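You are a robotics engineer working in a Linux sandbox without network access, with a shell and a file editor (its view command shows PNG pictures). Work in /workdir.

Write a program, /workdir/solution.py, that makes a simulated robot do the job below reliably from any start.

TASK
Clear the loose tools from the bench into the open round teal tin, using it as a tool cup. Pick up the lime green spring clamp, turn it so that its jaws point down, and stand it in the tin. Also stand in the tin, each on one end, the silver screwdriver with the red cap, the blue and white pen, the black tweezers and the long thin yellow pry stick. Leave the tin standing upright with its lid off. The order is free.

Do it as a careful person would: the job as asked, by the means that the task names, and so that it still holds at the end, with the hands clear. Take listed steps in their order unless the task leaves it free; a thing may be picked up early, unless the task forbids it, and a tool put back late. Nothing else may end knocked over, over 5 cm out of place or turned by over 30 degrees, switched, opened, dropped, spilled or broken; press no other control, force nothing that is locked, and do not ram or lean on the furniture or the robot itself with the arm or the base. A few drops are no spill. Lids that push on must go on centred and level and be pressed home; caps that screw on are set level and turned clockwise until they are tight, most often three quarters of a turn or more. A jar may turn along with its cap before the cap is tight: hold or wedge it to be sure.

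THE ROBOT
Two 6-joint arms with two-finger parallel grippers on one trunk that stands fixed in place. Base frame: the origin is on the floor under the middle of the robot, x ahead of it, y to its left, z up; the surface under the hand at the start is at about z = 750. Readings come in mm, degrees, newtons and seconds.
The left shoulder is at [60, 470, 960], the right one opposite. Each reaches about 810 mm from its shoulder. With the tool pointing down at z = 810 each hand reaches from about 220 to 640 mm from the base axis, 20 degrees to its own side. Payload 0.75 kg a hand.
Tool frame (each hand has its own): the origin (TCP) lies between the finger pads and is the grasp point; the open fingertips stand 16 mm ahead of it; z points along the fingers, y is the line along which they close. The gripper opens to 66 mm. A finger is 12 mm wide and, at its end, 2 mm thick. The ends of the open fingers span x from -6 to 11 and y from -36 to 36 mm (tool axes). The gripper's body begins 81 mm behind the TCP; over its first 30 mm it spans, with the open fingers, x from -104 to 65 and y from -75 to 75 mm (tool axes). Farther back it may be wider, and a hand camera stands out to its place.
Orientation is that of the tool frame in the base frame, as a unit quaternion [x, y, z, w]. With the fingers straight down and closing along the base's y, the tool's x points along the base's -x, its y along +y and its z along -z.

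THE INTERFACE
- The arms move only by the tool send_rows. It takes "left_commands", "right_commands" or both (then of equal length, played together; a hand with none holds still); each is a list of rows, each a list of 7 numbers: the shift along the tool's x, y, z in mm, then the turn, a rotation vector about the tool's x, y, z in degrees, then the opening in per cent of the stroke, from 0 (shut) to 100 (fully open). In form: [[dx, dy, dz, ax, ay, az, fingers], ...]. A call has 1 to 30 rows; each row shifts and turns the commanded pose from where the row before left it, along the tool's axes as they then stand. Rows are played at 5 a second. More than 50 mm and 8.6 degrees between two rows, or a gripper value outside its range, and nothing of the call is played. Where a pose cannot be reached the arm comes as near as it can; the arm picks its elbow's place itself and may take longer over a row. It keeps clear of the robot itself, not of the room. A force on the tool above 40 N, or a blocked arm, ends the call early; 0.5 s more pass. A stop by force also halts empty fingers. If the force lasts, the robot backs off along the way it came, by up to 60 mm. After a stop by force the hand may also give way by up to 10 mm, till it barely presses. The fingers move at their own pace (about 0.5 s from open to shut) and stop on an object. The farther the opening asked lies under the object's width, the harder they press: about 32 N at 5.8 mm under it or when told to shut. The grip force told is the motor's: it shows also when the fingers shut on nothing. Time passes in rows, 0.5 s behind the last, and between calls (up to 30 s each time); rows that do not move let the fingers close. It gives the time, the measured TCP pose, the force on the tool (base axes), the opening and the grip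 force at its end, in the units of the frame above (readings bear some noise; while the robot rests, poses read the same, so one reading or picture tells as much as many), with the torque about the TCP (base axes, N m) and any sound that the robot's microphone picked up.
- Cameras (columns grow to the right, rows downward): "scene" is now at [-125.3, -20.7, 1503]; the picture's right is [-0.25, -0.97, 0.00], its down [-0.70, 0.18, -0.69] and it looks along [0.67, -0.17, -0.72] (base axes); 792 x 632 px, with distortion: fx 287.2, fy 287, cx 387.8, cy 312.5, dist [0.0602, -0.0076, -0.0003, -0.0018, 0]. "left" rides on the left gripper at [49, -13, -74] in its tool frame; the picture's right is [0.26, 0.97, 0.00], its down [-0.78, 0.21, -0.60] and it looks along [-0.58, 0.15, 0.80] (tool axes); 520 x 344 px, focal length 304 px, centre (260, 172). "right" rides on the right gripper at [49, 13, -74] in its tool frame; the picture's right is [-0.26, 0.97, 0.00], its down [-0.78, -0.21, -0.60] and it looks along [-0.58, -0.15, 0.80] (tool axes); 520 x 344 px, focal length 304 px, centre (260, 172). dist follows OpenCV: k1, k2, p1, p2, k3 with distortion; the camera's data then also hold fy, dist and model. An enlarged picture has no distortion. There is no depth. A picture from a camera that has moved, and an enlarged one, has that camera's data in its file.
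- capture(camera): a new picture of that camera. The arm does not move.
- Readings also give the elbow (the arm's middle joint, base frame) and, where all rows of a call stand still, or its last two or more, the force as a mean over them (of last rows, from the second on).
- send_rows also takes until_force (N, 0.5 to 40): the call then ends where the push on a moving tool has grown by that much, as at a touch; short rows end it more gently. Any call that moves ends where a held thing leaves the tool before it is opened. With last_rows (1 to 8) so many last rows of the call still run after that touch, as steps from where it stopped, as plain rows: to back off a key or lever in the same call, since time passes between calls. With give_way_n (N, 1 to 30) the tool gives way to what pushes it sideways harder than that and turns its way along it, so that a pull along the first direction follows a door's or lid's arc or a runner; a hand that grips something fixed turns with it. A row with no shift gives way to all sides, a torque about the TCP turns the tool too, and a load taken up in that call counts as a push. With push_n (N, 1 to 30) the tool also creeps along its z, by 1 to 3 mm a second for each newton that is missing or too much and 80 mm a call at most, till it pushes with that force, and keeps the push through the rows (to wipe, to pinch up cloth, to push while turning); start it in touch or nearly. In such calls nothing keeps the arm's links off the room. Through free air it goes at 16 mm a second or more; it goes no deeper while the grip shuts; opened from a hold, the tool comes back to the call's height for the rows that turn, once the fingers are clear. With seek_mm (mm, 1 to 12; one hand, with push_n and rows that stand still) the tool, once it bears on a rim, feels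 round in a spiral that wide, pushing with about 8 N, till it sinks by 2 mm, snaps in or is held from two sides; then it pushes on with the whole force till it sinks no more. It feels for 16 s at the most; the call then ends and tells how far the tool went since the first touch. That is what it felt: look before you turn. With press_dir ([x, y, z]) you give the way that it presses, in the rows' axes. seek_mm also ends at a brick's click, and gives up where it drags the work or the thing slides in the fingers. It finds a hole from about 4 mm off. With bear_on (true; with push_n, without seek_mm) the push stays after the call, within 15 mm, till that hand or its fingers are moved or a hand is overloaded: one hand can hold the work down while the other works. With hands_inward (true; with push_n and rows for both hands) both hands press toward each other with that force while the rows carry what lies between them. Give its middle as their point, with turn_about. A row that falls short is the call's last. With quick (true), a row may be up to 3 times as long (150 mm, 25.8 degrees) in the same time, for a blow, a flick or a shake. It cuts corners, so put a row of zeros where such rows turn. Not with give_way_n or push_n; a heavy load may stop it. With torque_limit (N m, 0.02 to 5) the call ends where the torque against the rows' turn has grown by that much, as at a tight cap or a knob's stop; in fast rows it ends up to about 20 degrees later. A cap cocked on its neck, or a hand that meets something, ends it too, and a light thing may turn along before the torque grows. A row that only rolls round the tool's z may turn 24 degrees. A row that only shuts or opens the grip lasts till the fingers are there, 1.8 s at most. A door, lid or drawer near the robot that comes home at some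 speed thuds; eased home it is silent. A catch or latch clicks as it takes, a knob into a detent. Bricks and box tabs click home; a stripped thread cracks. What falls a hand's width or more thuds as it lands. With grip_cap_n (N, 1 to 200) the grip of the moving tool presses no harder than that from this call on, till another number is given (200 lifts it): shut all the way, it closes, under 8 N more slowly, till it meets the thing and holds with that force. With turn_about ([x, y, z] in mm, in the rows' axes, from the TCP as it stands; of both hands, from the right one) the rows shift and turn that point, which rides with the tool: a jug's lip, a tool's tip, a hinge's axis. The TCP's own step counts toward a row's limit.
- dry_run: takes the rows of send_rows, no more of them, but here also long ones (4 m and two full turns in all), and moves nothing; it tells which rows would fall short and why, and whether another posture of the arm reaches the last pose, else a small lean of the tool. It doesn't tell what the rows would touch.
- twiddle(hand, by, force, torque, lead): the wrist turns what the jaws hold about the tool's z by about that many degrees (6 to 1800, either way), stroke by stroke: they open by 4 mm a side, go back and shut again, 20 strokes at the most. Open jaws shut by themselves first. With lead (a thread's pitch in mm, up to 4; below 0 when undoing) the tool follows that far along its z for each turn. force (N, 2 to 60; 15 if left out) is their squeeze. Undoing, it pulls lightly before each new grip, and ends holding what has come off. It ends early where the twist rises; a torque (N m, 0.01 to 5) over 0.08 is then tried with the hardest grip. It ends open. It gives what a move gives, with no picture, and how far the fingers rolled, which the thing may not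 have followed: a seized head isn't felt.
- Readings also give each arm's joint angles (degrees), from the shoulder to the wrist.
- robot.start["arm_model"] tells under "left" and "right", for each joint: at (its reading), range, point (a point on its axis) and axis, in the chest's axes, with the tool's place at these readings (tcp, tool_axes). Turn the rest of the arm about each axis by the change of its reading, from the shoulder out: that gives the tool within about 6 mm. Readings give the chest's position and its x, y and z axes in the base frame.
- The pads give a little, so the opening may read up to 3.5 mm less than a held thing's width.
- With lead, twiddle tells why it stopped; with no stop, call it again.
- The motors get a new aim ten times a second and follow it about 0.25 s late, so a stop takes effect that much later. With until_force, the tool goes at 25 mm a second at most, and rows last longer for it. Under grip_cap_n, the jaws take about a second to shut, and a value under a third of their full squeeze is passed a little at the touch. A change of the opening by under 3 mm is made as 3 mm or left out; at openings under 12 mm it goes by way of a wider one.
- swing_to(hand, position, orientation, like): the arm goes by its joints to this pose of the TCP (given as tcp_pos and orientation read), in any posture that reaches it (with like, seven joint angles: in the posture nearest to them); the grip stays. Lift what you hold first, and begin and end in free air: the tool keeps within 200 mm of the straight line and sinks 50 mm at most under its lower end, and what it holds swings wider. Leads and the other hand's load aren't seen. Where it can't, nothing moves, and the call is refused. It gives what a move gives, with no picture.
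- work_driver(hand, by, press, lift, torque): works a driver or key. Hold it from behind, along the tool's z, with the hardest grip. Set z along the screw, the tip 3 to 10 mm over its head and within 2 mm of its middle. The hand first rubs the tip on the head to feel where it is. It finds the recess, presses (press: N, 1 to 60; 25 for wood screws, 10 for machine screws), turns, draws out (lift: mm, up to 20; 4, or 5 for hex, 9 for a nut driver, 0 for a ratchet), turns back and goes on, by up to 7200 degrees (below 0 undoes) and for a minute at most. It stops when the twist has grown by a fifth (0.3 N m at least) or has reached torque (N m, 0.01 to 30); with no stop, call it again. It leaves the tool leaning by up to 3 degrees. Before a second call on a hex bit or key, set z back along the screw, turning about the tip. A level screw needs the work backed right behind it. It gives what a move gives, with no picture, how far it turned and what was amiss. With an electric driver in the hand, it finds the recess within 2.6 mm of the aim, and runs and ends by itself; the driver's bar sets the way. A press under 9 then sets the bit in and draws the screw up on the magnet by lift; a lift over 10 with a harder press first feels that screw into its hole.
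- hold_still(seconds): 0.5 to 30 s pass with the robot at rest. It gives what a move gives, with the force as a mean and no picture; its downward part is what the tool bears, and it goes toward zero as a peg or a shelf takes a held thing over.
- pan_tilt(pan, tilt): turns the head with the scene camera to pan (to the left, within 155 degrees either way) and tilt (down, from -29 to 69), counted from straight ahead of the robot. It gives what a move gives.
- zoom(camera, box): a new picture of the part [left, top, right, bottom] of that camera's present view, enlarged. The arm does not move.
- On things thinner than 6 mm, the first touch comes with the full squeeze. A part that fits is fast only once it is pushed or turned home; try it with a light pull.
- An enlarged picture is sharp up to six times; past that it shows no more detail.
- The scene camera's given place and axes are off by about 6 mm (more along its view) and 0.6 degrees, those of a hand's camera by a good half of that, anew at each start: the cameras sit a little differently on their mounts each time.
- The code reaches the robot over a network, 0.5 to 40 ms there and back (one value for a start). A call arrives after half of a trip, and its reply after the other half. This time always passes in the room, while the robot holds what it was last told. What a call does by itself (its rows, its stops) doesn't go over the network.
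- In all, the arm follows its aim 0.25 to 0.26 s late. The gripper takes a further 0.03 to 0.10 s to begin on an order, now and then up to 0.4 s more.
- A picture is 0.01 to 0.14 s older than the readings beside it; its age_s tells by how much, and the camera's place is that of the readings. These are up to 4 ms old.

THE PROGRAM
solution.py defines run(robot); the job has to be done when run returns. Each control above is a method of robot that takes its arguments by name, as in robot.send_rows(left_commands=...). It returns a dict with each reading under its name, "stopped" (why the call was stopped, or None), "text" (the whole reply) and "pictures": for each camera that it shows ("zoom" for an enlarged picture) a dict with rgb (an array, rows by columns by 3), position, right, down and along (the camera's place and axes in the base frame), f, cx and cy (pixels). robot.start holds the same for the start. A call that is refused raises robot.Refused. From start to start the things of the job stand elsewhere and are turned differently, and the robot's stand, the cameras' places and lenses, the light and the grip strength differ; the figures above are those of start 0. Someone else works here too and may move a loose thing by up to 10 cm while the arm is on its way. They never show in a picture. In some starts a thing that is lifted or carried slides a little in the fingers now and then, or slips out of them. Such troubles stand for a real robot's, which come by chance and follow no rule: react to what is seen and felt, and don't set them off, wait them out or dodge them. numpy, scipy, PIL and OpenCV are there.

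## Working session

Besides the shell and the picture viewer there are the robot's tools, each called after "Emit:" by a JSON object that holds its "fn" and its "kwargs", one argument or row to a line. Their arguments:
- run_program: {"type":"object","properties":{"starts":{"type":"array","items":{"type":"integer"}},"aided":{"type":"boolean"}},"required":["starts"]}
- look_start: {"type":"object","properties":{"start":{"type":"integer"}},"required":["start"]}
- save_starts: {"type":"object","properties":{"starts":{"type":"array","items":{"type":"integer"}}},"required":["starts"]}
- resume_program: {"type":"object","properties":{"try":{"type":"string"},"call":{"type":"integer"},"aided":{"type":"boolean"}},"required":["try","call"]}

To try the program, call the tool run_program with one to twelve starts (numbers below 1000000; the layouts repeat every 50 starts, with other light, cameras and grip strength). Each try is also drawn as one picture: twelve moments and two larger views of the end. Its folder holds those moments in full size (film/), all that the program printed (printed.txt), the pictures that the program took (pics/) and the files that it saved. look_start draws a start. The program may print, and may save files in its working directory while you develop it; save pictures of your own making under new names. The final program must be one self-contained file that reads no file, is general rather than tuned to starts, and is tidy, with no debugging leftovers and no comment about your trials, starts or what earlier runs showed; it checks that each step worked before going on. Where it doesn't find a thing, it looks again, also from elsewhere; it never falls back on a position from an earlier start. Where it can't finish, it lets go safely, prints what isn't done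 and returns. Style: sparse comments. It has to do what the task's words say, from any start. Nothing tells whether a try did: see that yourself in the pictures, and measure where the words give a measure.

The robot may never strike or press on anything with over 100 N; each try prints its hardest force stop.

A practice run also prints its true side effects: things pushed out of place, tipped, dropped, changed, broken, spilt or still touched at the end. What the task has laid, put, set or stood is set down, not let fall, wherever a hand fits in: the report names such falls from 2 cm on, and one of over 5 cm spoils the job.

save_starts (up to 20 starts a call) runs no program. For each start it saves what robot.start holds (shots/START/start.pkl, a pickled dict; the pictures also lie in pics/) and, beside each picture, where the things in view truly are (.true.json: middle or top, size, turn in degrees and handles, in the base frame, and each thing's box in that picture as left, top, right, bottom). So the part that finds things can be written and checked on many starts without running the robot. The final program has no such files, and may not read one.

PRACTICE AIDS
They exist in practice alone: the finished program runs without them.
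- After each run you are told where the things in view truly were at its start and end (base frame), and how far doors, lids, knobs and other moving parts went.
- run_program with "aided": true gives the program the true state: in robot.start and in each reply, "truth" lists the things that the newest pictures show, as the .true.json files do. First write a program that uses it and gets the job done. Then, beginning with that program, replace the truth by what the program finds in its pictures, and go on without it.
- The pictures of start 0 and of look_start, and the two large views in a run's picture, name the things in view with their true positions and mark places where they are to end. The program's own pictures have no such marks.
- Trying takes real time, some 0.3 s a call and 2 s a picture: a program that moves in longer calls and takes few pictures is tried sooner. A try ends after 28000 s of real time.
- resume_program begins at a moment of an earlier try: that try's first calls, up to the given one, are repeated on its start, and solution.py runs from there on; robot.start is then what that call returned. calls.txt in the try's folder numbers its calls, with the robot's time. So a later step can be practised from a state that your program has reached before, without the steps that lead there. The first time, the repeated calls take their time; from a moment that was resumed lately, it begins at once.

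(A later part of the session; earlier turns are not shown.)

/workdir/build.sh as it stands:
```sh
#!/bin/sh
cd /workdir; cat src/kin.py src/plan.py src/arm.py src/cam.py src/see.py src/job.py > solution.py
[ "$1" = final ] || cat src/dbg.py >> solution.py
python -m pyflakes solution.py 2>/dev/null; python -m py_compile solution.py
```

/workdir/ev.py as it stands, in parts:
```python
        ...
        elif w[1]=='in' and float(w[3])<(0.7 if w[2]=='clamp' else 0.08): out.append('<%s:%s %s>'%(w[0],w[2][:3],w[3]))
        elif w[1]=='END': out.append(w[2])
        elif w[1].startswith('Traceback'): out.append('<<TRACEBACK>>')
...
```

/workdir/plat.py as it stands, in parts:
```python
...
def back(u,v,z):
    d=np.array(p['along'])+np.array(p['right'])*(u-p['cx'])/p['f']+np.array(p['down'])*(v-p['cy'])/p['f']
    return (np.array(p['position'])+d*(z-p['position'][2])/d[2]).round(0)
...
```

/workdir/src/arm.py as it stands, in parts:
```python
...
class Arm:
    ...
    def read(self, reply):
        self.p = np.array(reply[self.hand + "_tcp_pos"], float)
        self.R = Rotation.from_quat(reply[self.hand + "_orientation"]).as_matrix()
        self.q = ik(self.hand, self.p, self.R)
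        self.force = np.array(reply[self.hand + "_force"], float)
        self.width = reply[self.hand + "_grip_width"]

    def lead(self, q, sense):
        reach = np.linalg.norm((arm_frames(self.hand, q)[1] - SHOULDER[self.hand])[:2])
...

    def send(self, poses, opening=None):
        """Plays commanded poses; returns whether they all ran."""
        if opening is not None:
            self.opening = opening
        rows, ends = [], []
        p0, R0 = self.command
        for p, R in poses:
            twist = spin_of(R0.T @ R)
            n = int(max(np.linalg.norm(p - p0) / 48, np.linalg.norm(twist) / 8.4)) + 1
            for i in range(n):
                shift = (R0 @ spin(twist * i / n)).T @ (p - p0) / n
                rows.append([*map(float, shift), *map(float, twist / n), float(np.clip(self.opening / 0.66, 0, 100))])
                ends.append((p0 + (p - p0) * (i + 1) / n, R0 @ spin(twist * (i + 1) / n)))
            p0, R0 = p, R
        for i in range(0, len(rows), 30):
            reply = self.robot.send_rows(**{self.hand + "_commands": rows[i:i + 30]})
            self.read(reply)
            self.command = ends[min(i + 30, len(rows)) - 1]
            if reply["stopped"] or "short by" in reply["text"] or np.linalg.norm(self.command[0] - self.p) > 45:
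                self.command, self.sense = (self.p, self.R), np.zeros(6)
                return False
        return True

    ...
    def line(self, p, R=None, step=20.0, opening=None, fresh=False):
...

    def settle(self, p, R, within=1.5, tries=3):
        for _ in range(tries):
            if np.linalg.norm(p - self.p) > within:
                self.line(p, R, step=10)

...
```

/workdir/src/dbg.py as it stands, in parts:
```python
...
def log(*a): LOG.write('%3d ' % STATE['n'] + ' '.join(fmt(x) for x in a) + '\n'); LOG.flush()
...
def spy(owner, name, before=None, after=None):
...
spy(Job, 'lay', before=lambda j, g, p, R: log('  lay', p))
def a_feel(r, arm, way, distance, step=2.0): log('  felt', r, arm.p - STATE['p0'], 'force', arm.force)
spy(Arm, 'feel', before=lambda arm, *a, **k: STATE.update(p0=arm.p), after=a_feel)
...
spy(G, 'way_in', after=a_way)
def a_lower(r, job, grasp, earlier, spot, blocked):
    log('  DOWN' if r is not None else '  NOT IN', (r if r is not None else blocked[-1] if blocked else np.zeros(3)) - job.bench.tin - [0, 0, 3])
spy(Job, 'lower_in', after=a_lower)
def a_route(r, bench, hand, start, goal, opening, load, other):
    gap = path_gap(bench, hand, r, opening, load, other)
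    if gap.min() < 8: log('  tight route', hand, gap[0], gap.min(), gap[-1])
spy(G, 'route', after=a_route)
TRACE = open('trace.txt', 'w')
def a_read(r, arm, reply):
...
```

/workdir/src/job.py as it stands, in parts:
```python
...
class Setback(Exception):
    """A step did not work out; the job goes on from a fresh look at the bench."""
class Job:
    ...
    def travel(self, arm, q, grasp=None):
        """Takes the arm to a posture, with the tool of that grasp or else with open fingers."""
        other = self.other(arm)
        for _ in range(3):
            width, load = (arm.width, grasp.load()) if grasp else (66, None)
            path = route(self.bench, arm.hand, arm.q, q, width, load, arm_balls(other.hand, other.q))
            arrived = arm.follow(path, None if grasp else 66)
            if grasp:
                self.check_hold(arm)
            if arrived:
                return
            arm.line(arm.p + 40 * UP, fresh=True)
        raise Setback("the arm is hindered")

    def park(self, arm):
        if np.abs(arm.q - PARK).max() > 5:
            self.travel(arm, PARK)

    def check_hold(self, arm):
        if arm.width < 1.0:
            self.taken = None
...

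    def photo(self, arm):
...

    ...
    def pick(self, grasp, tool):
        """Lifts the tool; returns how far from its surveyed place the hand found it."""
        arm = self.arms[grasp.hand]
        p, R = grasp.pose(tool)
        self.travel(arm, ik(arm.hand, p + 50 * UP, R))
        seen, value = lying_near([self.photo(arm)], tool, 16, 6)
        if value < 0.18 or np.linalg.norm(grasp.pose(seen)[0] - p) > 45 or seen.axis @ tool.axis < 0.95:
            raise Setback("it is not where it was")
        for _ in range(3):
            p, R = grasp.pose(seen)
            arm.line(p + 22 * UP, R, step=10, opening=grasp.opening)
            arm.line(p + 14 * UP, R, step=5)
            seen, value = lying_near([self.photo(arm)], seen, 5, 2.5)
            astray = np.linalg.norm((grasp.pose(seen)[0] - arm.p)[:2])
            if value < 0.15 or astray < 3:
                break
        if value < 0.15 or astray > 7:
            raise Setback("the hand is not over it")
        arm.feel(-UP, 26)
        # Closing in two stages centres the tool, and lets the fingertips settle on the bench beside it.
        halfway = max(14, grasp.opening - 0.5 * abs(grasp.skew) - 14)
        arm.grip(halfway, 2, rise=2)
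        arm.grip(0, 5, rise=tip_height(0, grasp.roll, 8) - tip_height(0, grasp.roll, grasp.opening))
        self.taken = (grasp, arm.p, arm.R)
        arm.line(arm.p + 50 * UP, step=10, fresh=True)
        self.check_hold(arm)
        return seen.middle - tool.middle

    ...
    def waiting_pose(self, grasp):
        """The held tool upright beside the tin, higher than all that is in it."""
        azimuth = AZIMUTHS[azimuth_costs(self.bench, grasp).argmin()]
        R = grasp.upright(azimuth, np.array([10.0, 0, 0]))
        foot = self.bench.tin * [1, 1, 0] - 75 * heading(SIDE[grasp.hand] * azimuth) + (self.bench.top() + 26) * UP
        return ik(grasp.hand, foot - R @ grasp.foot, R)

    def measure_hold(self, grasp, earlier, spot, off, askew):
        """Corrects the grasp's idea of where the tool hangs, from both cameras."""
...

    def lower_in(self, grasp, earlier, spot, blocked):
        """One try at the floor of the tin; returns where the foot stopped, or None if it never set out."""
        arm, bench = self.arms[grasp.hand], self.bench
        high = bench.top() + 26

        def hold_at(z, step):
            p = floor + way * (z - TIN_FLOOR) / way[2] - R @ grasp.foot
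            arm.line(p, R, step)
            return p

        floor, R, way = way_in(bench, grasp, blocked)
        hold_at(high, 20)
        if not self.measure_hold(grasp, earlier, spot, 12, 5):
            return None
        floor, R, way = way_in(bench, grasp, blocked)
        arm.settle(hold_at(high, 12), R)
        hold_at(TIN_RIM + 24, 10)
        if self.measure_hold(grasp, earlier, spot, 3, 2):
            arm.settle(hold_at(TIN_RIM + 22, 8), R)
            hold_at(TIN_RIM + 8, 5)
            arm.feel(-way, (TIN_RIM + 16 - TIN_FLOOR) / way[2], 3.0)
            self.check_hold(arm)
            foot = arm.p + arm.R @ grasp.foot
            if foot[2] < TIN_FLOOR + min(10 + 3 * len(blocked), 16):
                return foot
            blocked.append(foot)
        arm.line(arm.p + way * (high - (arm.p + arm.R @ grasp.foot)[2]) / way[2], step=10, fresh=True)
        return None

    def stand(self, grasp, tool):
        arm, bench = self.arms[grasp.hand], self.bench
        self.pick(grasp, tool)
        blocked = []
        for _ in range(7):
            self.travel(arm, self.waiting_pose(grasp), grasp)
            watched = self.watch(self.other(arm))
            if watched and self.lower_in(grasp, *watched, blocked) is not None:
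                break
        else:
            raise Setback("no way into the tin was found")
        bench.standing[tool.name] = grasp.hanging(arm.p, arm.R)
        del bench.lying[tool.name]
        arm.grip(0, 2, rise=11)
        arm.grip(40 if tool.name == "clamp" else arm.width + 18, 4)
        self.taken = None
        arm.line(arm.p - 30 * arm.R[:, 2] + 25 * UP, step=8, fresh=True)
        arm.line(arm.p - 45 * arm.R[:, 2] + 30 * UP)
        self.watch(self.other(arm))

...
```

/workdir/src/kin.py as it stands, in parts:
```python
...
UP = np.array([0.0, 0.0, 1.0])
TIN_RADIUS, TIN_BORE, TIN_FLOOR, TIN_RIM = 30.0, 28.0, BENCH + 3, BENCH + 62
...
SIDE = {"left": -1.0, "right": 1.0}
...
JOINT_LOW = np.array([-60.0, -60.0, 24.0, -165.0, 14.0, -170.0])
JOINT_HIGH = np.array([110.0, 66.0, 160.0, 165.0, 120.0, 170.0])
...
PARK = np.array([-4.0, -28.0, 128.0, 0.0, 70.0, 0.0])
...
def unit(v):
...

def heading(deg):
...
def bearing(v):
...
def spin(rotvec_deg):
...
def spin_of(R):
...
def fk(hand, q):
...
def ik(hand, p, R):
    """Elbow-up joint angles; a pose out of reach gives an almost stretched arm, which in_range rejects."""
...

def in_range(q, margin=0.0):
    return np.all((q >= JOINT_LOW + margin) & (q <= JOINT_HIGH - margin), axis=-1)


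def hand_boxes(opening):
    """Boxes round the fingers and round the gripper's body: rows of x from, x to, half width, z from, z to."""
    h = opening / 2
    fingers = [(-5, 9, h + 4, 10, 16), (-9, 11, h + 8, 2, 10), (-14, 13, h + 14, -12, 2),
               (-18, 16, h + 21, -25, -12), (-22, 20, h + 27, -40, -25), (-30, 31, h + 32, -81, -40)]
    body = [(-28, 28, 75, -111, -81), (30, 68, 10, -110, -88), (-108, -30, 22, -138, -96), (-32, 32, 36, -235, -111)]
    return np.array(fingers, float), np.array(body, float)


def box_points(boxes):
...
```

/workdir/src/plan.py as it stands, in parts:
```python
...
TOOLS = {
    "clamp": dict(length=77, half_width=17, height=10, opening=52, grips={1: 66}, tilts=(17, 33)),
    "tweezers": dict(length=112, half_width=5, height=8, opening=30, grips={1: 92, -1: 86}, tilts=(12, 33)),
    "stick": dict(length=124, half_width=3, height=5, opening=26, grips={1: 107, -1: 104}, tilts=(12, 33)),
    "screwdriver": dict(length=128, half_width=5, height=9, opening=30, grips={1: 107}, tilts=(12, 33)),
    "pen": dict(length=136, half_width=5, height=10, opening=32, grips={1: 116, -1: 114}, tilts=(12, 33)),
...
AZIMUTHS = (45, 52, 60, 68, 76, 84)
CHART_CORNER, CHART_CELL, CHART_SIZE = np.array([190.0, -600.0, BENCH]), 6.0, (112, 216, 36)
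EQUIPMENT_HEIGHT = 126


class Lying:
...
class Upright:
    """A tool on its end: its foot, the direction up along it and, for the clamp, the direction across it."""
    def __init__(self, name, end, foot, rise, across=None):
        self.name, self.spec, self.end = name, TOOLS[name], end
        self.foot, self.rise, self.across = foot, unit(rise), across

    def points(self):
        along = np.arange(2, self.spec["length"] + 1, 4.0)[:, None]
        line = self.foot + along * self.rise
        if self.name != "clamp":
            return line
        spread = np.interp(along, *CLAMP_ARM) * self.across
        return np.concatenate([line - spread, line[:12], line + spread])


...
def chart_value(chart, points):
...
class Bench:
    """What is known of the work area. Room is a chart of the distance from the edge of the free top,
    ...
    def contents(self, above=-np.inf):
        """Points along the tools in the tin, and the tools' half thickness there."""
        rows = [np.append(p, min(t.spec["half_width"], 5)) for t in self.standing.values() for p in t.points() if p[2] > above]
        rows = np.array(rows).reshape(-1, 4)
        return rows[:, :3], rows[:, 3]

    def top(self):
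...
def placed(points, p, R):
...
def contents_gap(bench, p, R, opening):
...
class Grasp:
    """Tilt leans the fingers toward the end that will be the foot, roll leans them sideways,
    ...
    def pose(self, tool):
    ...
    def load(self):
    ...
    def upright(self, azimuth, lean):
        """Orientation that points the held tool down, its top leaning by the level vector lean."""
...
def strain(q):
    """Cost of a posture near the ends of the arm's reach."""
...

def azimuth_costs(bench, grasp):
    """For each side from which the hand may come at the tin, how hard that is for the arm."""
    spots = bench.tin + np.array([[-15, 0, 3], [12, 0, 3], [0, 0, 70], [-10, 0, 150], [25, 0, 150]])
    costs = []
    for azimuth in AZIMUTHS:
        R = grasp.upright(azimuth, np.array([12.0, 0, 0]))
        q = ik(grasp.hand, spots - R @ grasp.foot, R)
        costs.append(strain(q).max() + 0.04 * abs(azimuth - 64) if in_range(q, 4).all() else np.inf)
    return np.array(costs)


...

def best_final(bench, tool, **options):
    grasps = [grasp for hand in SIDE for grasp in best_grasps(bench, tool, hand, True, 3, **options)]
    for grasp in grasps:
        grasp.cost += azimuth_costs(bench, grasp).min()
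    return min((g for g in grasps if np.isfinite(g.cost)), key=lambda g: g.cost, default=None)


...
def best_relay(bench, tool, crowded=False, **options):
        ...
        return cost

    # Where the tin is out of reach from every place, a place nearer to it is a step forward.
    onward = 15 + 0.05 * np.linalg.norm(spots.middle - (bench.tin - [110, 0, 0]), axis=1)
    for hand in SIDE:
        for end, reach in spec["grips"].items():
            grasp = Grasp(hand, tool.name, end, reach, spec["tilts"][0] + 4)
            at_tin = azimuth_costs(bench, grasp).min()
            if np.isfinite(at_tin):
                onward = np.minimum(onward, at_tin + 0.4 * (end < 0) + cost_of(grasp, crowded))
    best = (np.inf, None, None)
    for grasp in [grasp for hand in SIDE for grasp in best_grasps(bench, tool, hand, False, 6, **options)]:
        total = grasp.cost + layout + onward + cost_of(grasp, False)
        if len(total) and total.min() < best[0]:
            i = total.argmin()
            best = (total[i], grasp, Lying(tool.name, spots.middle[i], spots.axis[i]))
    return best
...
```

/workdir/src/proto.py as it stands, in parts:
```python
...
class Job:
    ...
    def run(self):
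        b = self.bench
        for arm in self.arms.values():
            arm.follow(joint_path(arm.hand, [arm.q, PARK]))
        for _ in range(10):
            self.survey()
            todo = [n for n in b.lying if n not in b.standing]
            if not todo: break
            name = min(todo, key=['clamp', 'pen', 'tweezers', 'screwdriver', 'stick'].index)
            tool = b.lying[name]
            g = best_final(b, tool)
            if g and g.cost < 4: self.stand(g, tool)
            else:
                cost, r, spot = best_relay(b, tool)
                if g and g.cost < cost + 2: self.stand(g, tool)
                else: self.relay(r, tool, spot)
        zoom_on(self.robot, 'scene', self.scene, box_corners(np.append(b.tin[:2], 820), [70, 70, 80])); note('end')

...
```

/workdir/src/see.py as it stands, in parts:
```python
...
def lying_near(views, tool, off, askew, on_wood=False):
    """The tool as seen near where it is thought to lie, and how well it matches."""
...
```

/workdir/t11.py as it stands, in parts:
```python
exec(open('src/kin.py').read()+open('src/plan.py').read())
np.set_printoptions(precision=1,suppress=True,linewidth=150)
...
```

```bash
cd /workdir && python - <<'E'
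def sub(f,a,b):
    s=open(f).read(); assert s.count(a)==1,(f,a,s.count(a)); open(f,'w').write(s.replace(a,b))
def between(f,a,b,new):
    s=open(f).read(); i=s.index(a); j=s.index(b,i) if b else len(s); open(f,'w').write(s[:i]+new+s[j:])
between('src/kin.py','def in_range','def hand_boxes','''def overreach(q, margin=0.0):
    return np.maximum(0, np.maximum(JOINT_LOW - q, q - JOINT_HIGH) + margin).sum(-1)


def in_range(q, margin=0.0):
    return overreach(q, margin) == 0


''')
sub('src/arm.py',' or np.linalg.norm(self.command[0] - self.p) > 45','')
between('src/arm.py','    def settle',None,'''    def resync(self):
        """Makes up for any drift between the robot's commanded pose and the one kept here."""
        p, R = fk(self.hand, self.q + self.lead(self.q, self.sense))
        if np.linalg.norm(self.command[0] - p) > 7 or np.linalg.norm(spin_of(self.command[1] @ R.T)) > 1.5:
            self.command = (p, R)

    def grip(self, opening, rows, rise=0.0):
        """Sets the fingers. A small rise of the command takes weight off the hand without lifting it."""
        if not self.send([(self.command[0] + rise * UP, self.command[1])] * rows, opening):
            self.send([self.command] * rows)

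    def feel(self, end, rise=UP, point=np.zeros(3), step=2.0):
        """Leads a point of the tool frame down the line that rises from end, until something holds the hand back."""
        lags, forces, steered = [], [], np.zeros(3)
        for _ in range(8 + int((self.p + self.R @ point - end) @ rise / step)):
            offset = self.p + self.R @ point - end
            if offset[2] < 0:
                return
            lags.append(self.p[2] - self.command[0][2])
            forces.append(self.force[2])
            steer = np.clip(steered - 0.45 * (offset - rise * offset[2] / rise[2]), -7, 7) - steered
            steered += steer
            if not self.send([(self.command[0] - step * rise + steer, self.command[1])]):
                return
            behind = self.p[2] - self.command[0][2] - np.median(lags[-6:])
            harder = self.force[2] - np.median(forces[-6:])
            if len(lags) > 1 and (behind > 1 and harder > 3 or behind > 7):
                return
''')
between('src/plan.py','def azimuth_costs','def best_final','''def path_strain(q, margin=0.0):
    """Cost of the worst of the postures along the first axis."""
    beyond = overreach(q, margin)
    return (strain(q) + beyond + OUT_OF_REACH * (beyond > 0)).max(0)


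def azimuth_costs(bench, grasp):
    """For each side from which the hand may come at the tin, how hard that is for the arm."""
    spots = bench.tin + np.array([[-15, 0, 3], [12, 0, 3], [0, 0, 70], [-10, 0, 150], [25, 0, 150]])
    R = np.array([grasp.upright(azimuth, np.array([12.0, 0, 0])) for azimuth in AZIMUTHS])
    return path_strain(ik(grasp.hand, spots[:, None] - R @ grasp.foot, R), 4) + 0.04 * np.abs(np.array(AZIMUTHS) - 64)


def free_lines(bench, name, blocked):
    """The clearest straight lines into the tin: their feet, leans, directions and costs."""
    floor = np.append(bench.tin[:2], TIN_FLOOR)
    radius = min(TOOLS[name]["half_width"], 4.5)
    leans = np.array([size * heading(way) for size in (5, 10, 15, 20) for way in range(-90, 91, 15)])
    steps = np.arange(-20, 21, 2.5)
    feet = np.array([(x, y, 0) for x in steps for y in steps if np.hypot(x, y) < TIN_BORE - radius - 3])
    foot, lean = np.repeat(feet, len(leans), 0), np.tile(leans, (len(feet), 1))
    rise = spin(np.cross(UP, lean)) @ UP
    mouth = (foot + rise * (TIN_RIM - TIN_FLOOR) / rise[:, 2:])[:, :2]
    wall = TIN_BORE - radius - np.maximum(np.linalg.norm(foot, axis=1) - 2, np.linalg.norm(mouth, axis=1))
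    cost = 1.2 * np.maximum(0, 7 - wall) + 5 * np.maximum(0, 4 - wall) + 0.06 * np.linalg.norm(foot - [-4, 0, 0], axis=1)
    cost += 0.012 * np.abs(bearing(lean)) + 0.1 * np.maximum(0, 10 - np.linalg.norm(lean, axis=1))
    for tool in bench.standing.values():
        points = tool.points()
        apart = np.linalg.norm(np.cross(points - (floor + foot)[:, None], rise[:, None]), axis=-1) - tool.thickness - radius
        apart = (apart + np.maximum(0, TIN_FLOOR + 10 - points[:, 2])).min(1)
        cost += (1.5 if tool.name == "clamp" else 0.6) * np.maximum(0, 7 - apart)
    for spot in blocked:
        cost += 0.8 * np.maximum(0, 10 - np.linalg.norm(np.cross(spot - floor - foot, rise), axis=-1))
    best = np.argsort(cost)[:300]
    return floor + foot[best], lean[best], rise[best], cost[best]


def clamp_lines(bench, away, blocked):
    """Lines straight down for the clamp, which is to lean flat on the far wall."""
    foot = np.append(bench.tin[:2], TIN_FLOOR) + np.array([3, -1, -5, 7])[:, None] * away
    cost = np.arange(4.0) + sum(np.maximum(0, 8 - np.linalg.norm((spot - foot)[:, :2], axis=1)) for spot in blocked)
    return foot, np.tile(12 * away, (4, 1)), np.tile(UP, (4, 1)), cost


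def way_in(bench, grasp, blocked):
    """A way into the tin for the held tool: its foot's place on the floor, the hand's orientation and the way up."""
    lines = None if grasp.name == "clamp" else free_lines(bench, grasp.name, blocked)
    lifts = np.linspace(0, bench.top() + 30 - TIN_FLOOR, 4)
    options = []
    for azimuth in AZIMUTHS:
        foot, lean, rise, cost = lines or clamp_lines(bench, heading(SIDE[grasp.hand] * azimuth), blocked)
        R = grasp.upright(azimuth, lean)
        p = foot - R @ grasp.foot
        gap = np.min([contents_gap(bench, p + lift * rise, R, 12) for lift in (3, 15, 30)], 0)
        gap = np.minimum(gap, chart_value(bench.headroom, placed(box_points(hand_boxes(40)[1]), p, R)).min(-1) - 8)
        total = cost + 0.4 * np.maximum(0, 8 - gap) + 0.04 * abs(azimuth - 64)
        total += path_strain(ik(grasp.hand, p + lifts[:, None, None] * rise, R))
        i = total.argmin()
        options.append((total[i], foot[i], R[i], rise[i]))
    return min(options, key=lambda option: option[0])[1:]


''')
sub('src/plan.py','if np.isfinite(g.cost)), key','if g.cost < OUT_OF_REACH), key')
sub('src/plan.py','if np.isfinite(at_tin):','if at_tin < OUT_OF_REACH:')
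sub('src/plan.py','EQUIPMENT_HEIGHT = 126\n','EQUIPMENT_HEIGHT = 126\nOUT_OF_REACH = 100.0\n')
sub('src/plan.py','''        self.foot, self.rise, self.across = foot, unit(rise), across
''','''        self.foot, self.rise, self.across = foot, unit(rise), across
        self.thickness = min(self.spec["half_width"], 5)
''')
sub('src/plan.py','line[:12]','line')
sub('src/plan.py','np.append(p, min(t.spec["half_width"], 5))','np.append(p, t.thickness)')
sub('src/job.py','''            self.travel(arm, PARK)
''','''            self.travel(arm, PARK)
            arm.resync()
''')
between('src/job.py','        for _ in range(3):\n            p, R = grasp.pose(seen)','        # Closing','''        for _ in range(3):
            p, R = grasp.pose(seen)
            arm.line(p + 24 * UP, R, step=10, opening=grasp.opening)
            arm.line(p + 16 * UP, R, step=5)
            seen, value = lying_near([self.photo(arm)], seen, 5, 2.5)
            p = grasp.pose(seen)[0]
            astray = np.linalg.norm((p - arm.p)[:2])
            if value < 0.15 or astray < 4:
                break
        if value < 0.15 or astray > 9:
            raise Setback("the hand is not over it")
        arm.feel(p - 12 * UP)
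''')
sub('src/job.py','arm.grip(halfway, 2, rise=2)','arm.grip(halfway, 2, rise=4)')
sub('src/job.py','''        arm.feel(-UP, 26)
''','''        arm.feel(p - 14 * UP)
''')
between('src/job.py','    def lower_in','    def stand','''    def lower_in(self, grasp, earlier, spot, blocked):
        """One try at the floor of the tin; returns whether the tool's foot got there."""
        arm, bench = self.arms[grasp.hand], self.bench
        high = bench.top() + 30

        def foot():
            return arm.p + arm.R @ grasp.foot

        def hold_at(z, step):
            arm.line(floor + rise * (z - TIN_FLOOR) / rise[2] - R @ grasp.foot, R, step)

        floor, R, rise = way_in(bench, grasp, blocked)
        hold_at(high, 20)
        if not self.measure_hold(grasp, earlier, spot, 12, 5):
            return False
        floor, R, rise = way_in(bench, grasp, blocked)
        hold_at(high - 3, 12)
        hold_at(TIN_RIM + 24, 10)
        if self.measure_hold(grasp, earlier, spot, 3, 2):
            hold_at(foot()[2] - 3, 8)
            arm.feel(floor - 8 * rise, rise, grasp.foot, 3.0)
            self.check_hold(arm)
            if foot()[2] < TIN_FLOOR + min(10 + 2 * len(blocked), 16):
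                return True
            blocked.append(foot())
        arm.line(arm.p + rise * (high - foot()[2]) / rise[2], step=10, fresh=True)
        return False

''')
sub('src/job.py','if watched and self.lower_in(grasp, *watched, blocked) is not None:','if watched and self.lower_in(grasp, *watched, blocked):')
sub('src/job.py','for _ in range(7):','for _ in range(10):')
sub('src/job.py','(self.bench.top() + 26) * UP','(self.bench.top() + 32) * UP')
sub('src/dbg.py','''def a_feel(r, arm, way, distance, step=2.0): log('  felt', r, arm.p - STATE['p0'], 'force', arm.force)''','''def a_feel(r, arm, end, rise=UP, point=np.zeros(3), step=2.0):
    o = arm.p + arm.R @ point - end; log('  felt', bool(o[2] > 0), arm.p - STATE['p0'], 'astray', (o - rise * o[2] / rise[2])[:2], 'force', arm.force)''')
between('src/dbg.py','def a_lower','spy(Job, \'lower_in\'','''def a_lower(r, job, grasp, earlier, spot, blocked):
    arm = job.arms[grasp.hand]
    log('  DOWN' if r else '  NOT IN', (arm.p + arm.R @ grasp.foot if r else blocked[-1] if blocked else np.zeros(3)) - job.bench.tin - [0, 0, 3])
def b_sync(arm): STATE['c0'] = arm.command
def a_sync(r, arm):
    if arm.command is not STATE['c0']: log('RESYNC', arm.hand, STATE['c0'][0] - arm.command[0], spin_of(STATE['c0'][1] @ arm.command[1].T))
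spy(Arm, 'resync', before=b_sync, after=a_sync)
''')
sub('ev.py',"        elif w[1]=='END'","        elif w[1]=='RESYNC': out.append('<%s:resync>'%w[0])\n        elif w[1]=='END'")
E
./build.sh; python t11.py | head -4; cat > t12.py <<'E'
import time,pickle
exec(open('src/kin.py').read()+open('src/plan.py').read())
np.set_printoptions(precision=1,suppress=True,linewidth=150)
b=Bench(); d=pickle.load(open('runs/017_start18/bench.pkl','rb')); b.tin=d['tin']; b.headroom=d['headroom'].astype(float); b.room=d['room'].astype(float)
g=Grasp('right','clamp',1,66,22)
t=time.time(); print(way_in(b,g,[]),way_in(b,g,[b.tin+[1,3,60]])[0],time.time()-t)
f=b.tin+[0,0,3]
def U(n,ft,l,a,ac=60): return Upright(n,1,f+ft,spin(np.cross(UP,l*heading(a)))@UP,heading(ac))
b.standing=dict(clamp=U('clamp',[3.8,4.1,7],11,153,0),tweezers=U('tweezers',[-16.8,9.6,10],33,-47),stick=U('stick',[-24.9,2.8,2],34,-41),screwdriver=U('screwdriver',[-16,-3,6],32,0))
g=Grasp('right','pen',-1,114,12)
t=time.time(); r=way_in(b,g,[]); print(r[0]-f,r[2],bearing(r[1][:,2]),time.time()-t)
E
python t12.py
```

```text
17 [119.9 120.7 108.6   2.2 104.  110.9]
22 [122.1 120.3 108.7   2.3 103.9 114.6]
28 [115.  116.2 107.1 101.4 111.6 116. ]
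33 [104.6 105.5 103.8 110.7 111.  125.2]
(array([485.3, 110.6, 753. ]), array([[-0.1, -1. ,  0.2],
       [-0.5,  0.2,  0.8],
       [-0.8, -0. , -0.6]]), array([0., 0., 1.])) [484.  102.7 753. ] 0.008040904998779297
[ 10.  -12.5   0. ] [0.1 0.1 1. ] 76.65513961353521 0.24772357940673828
```

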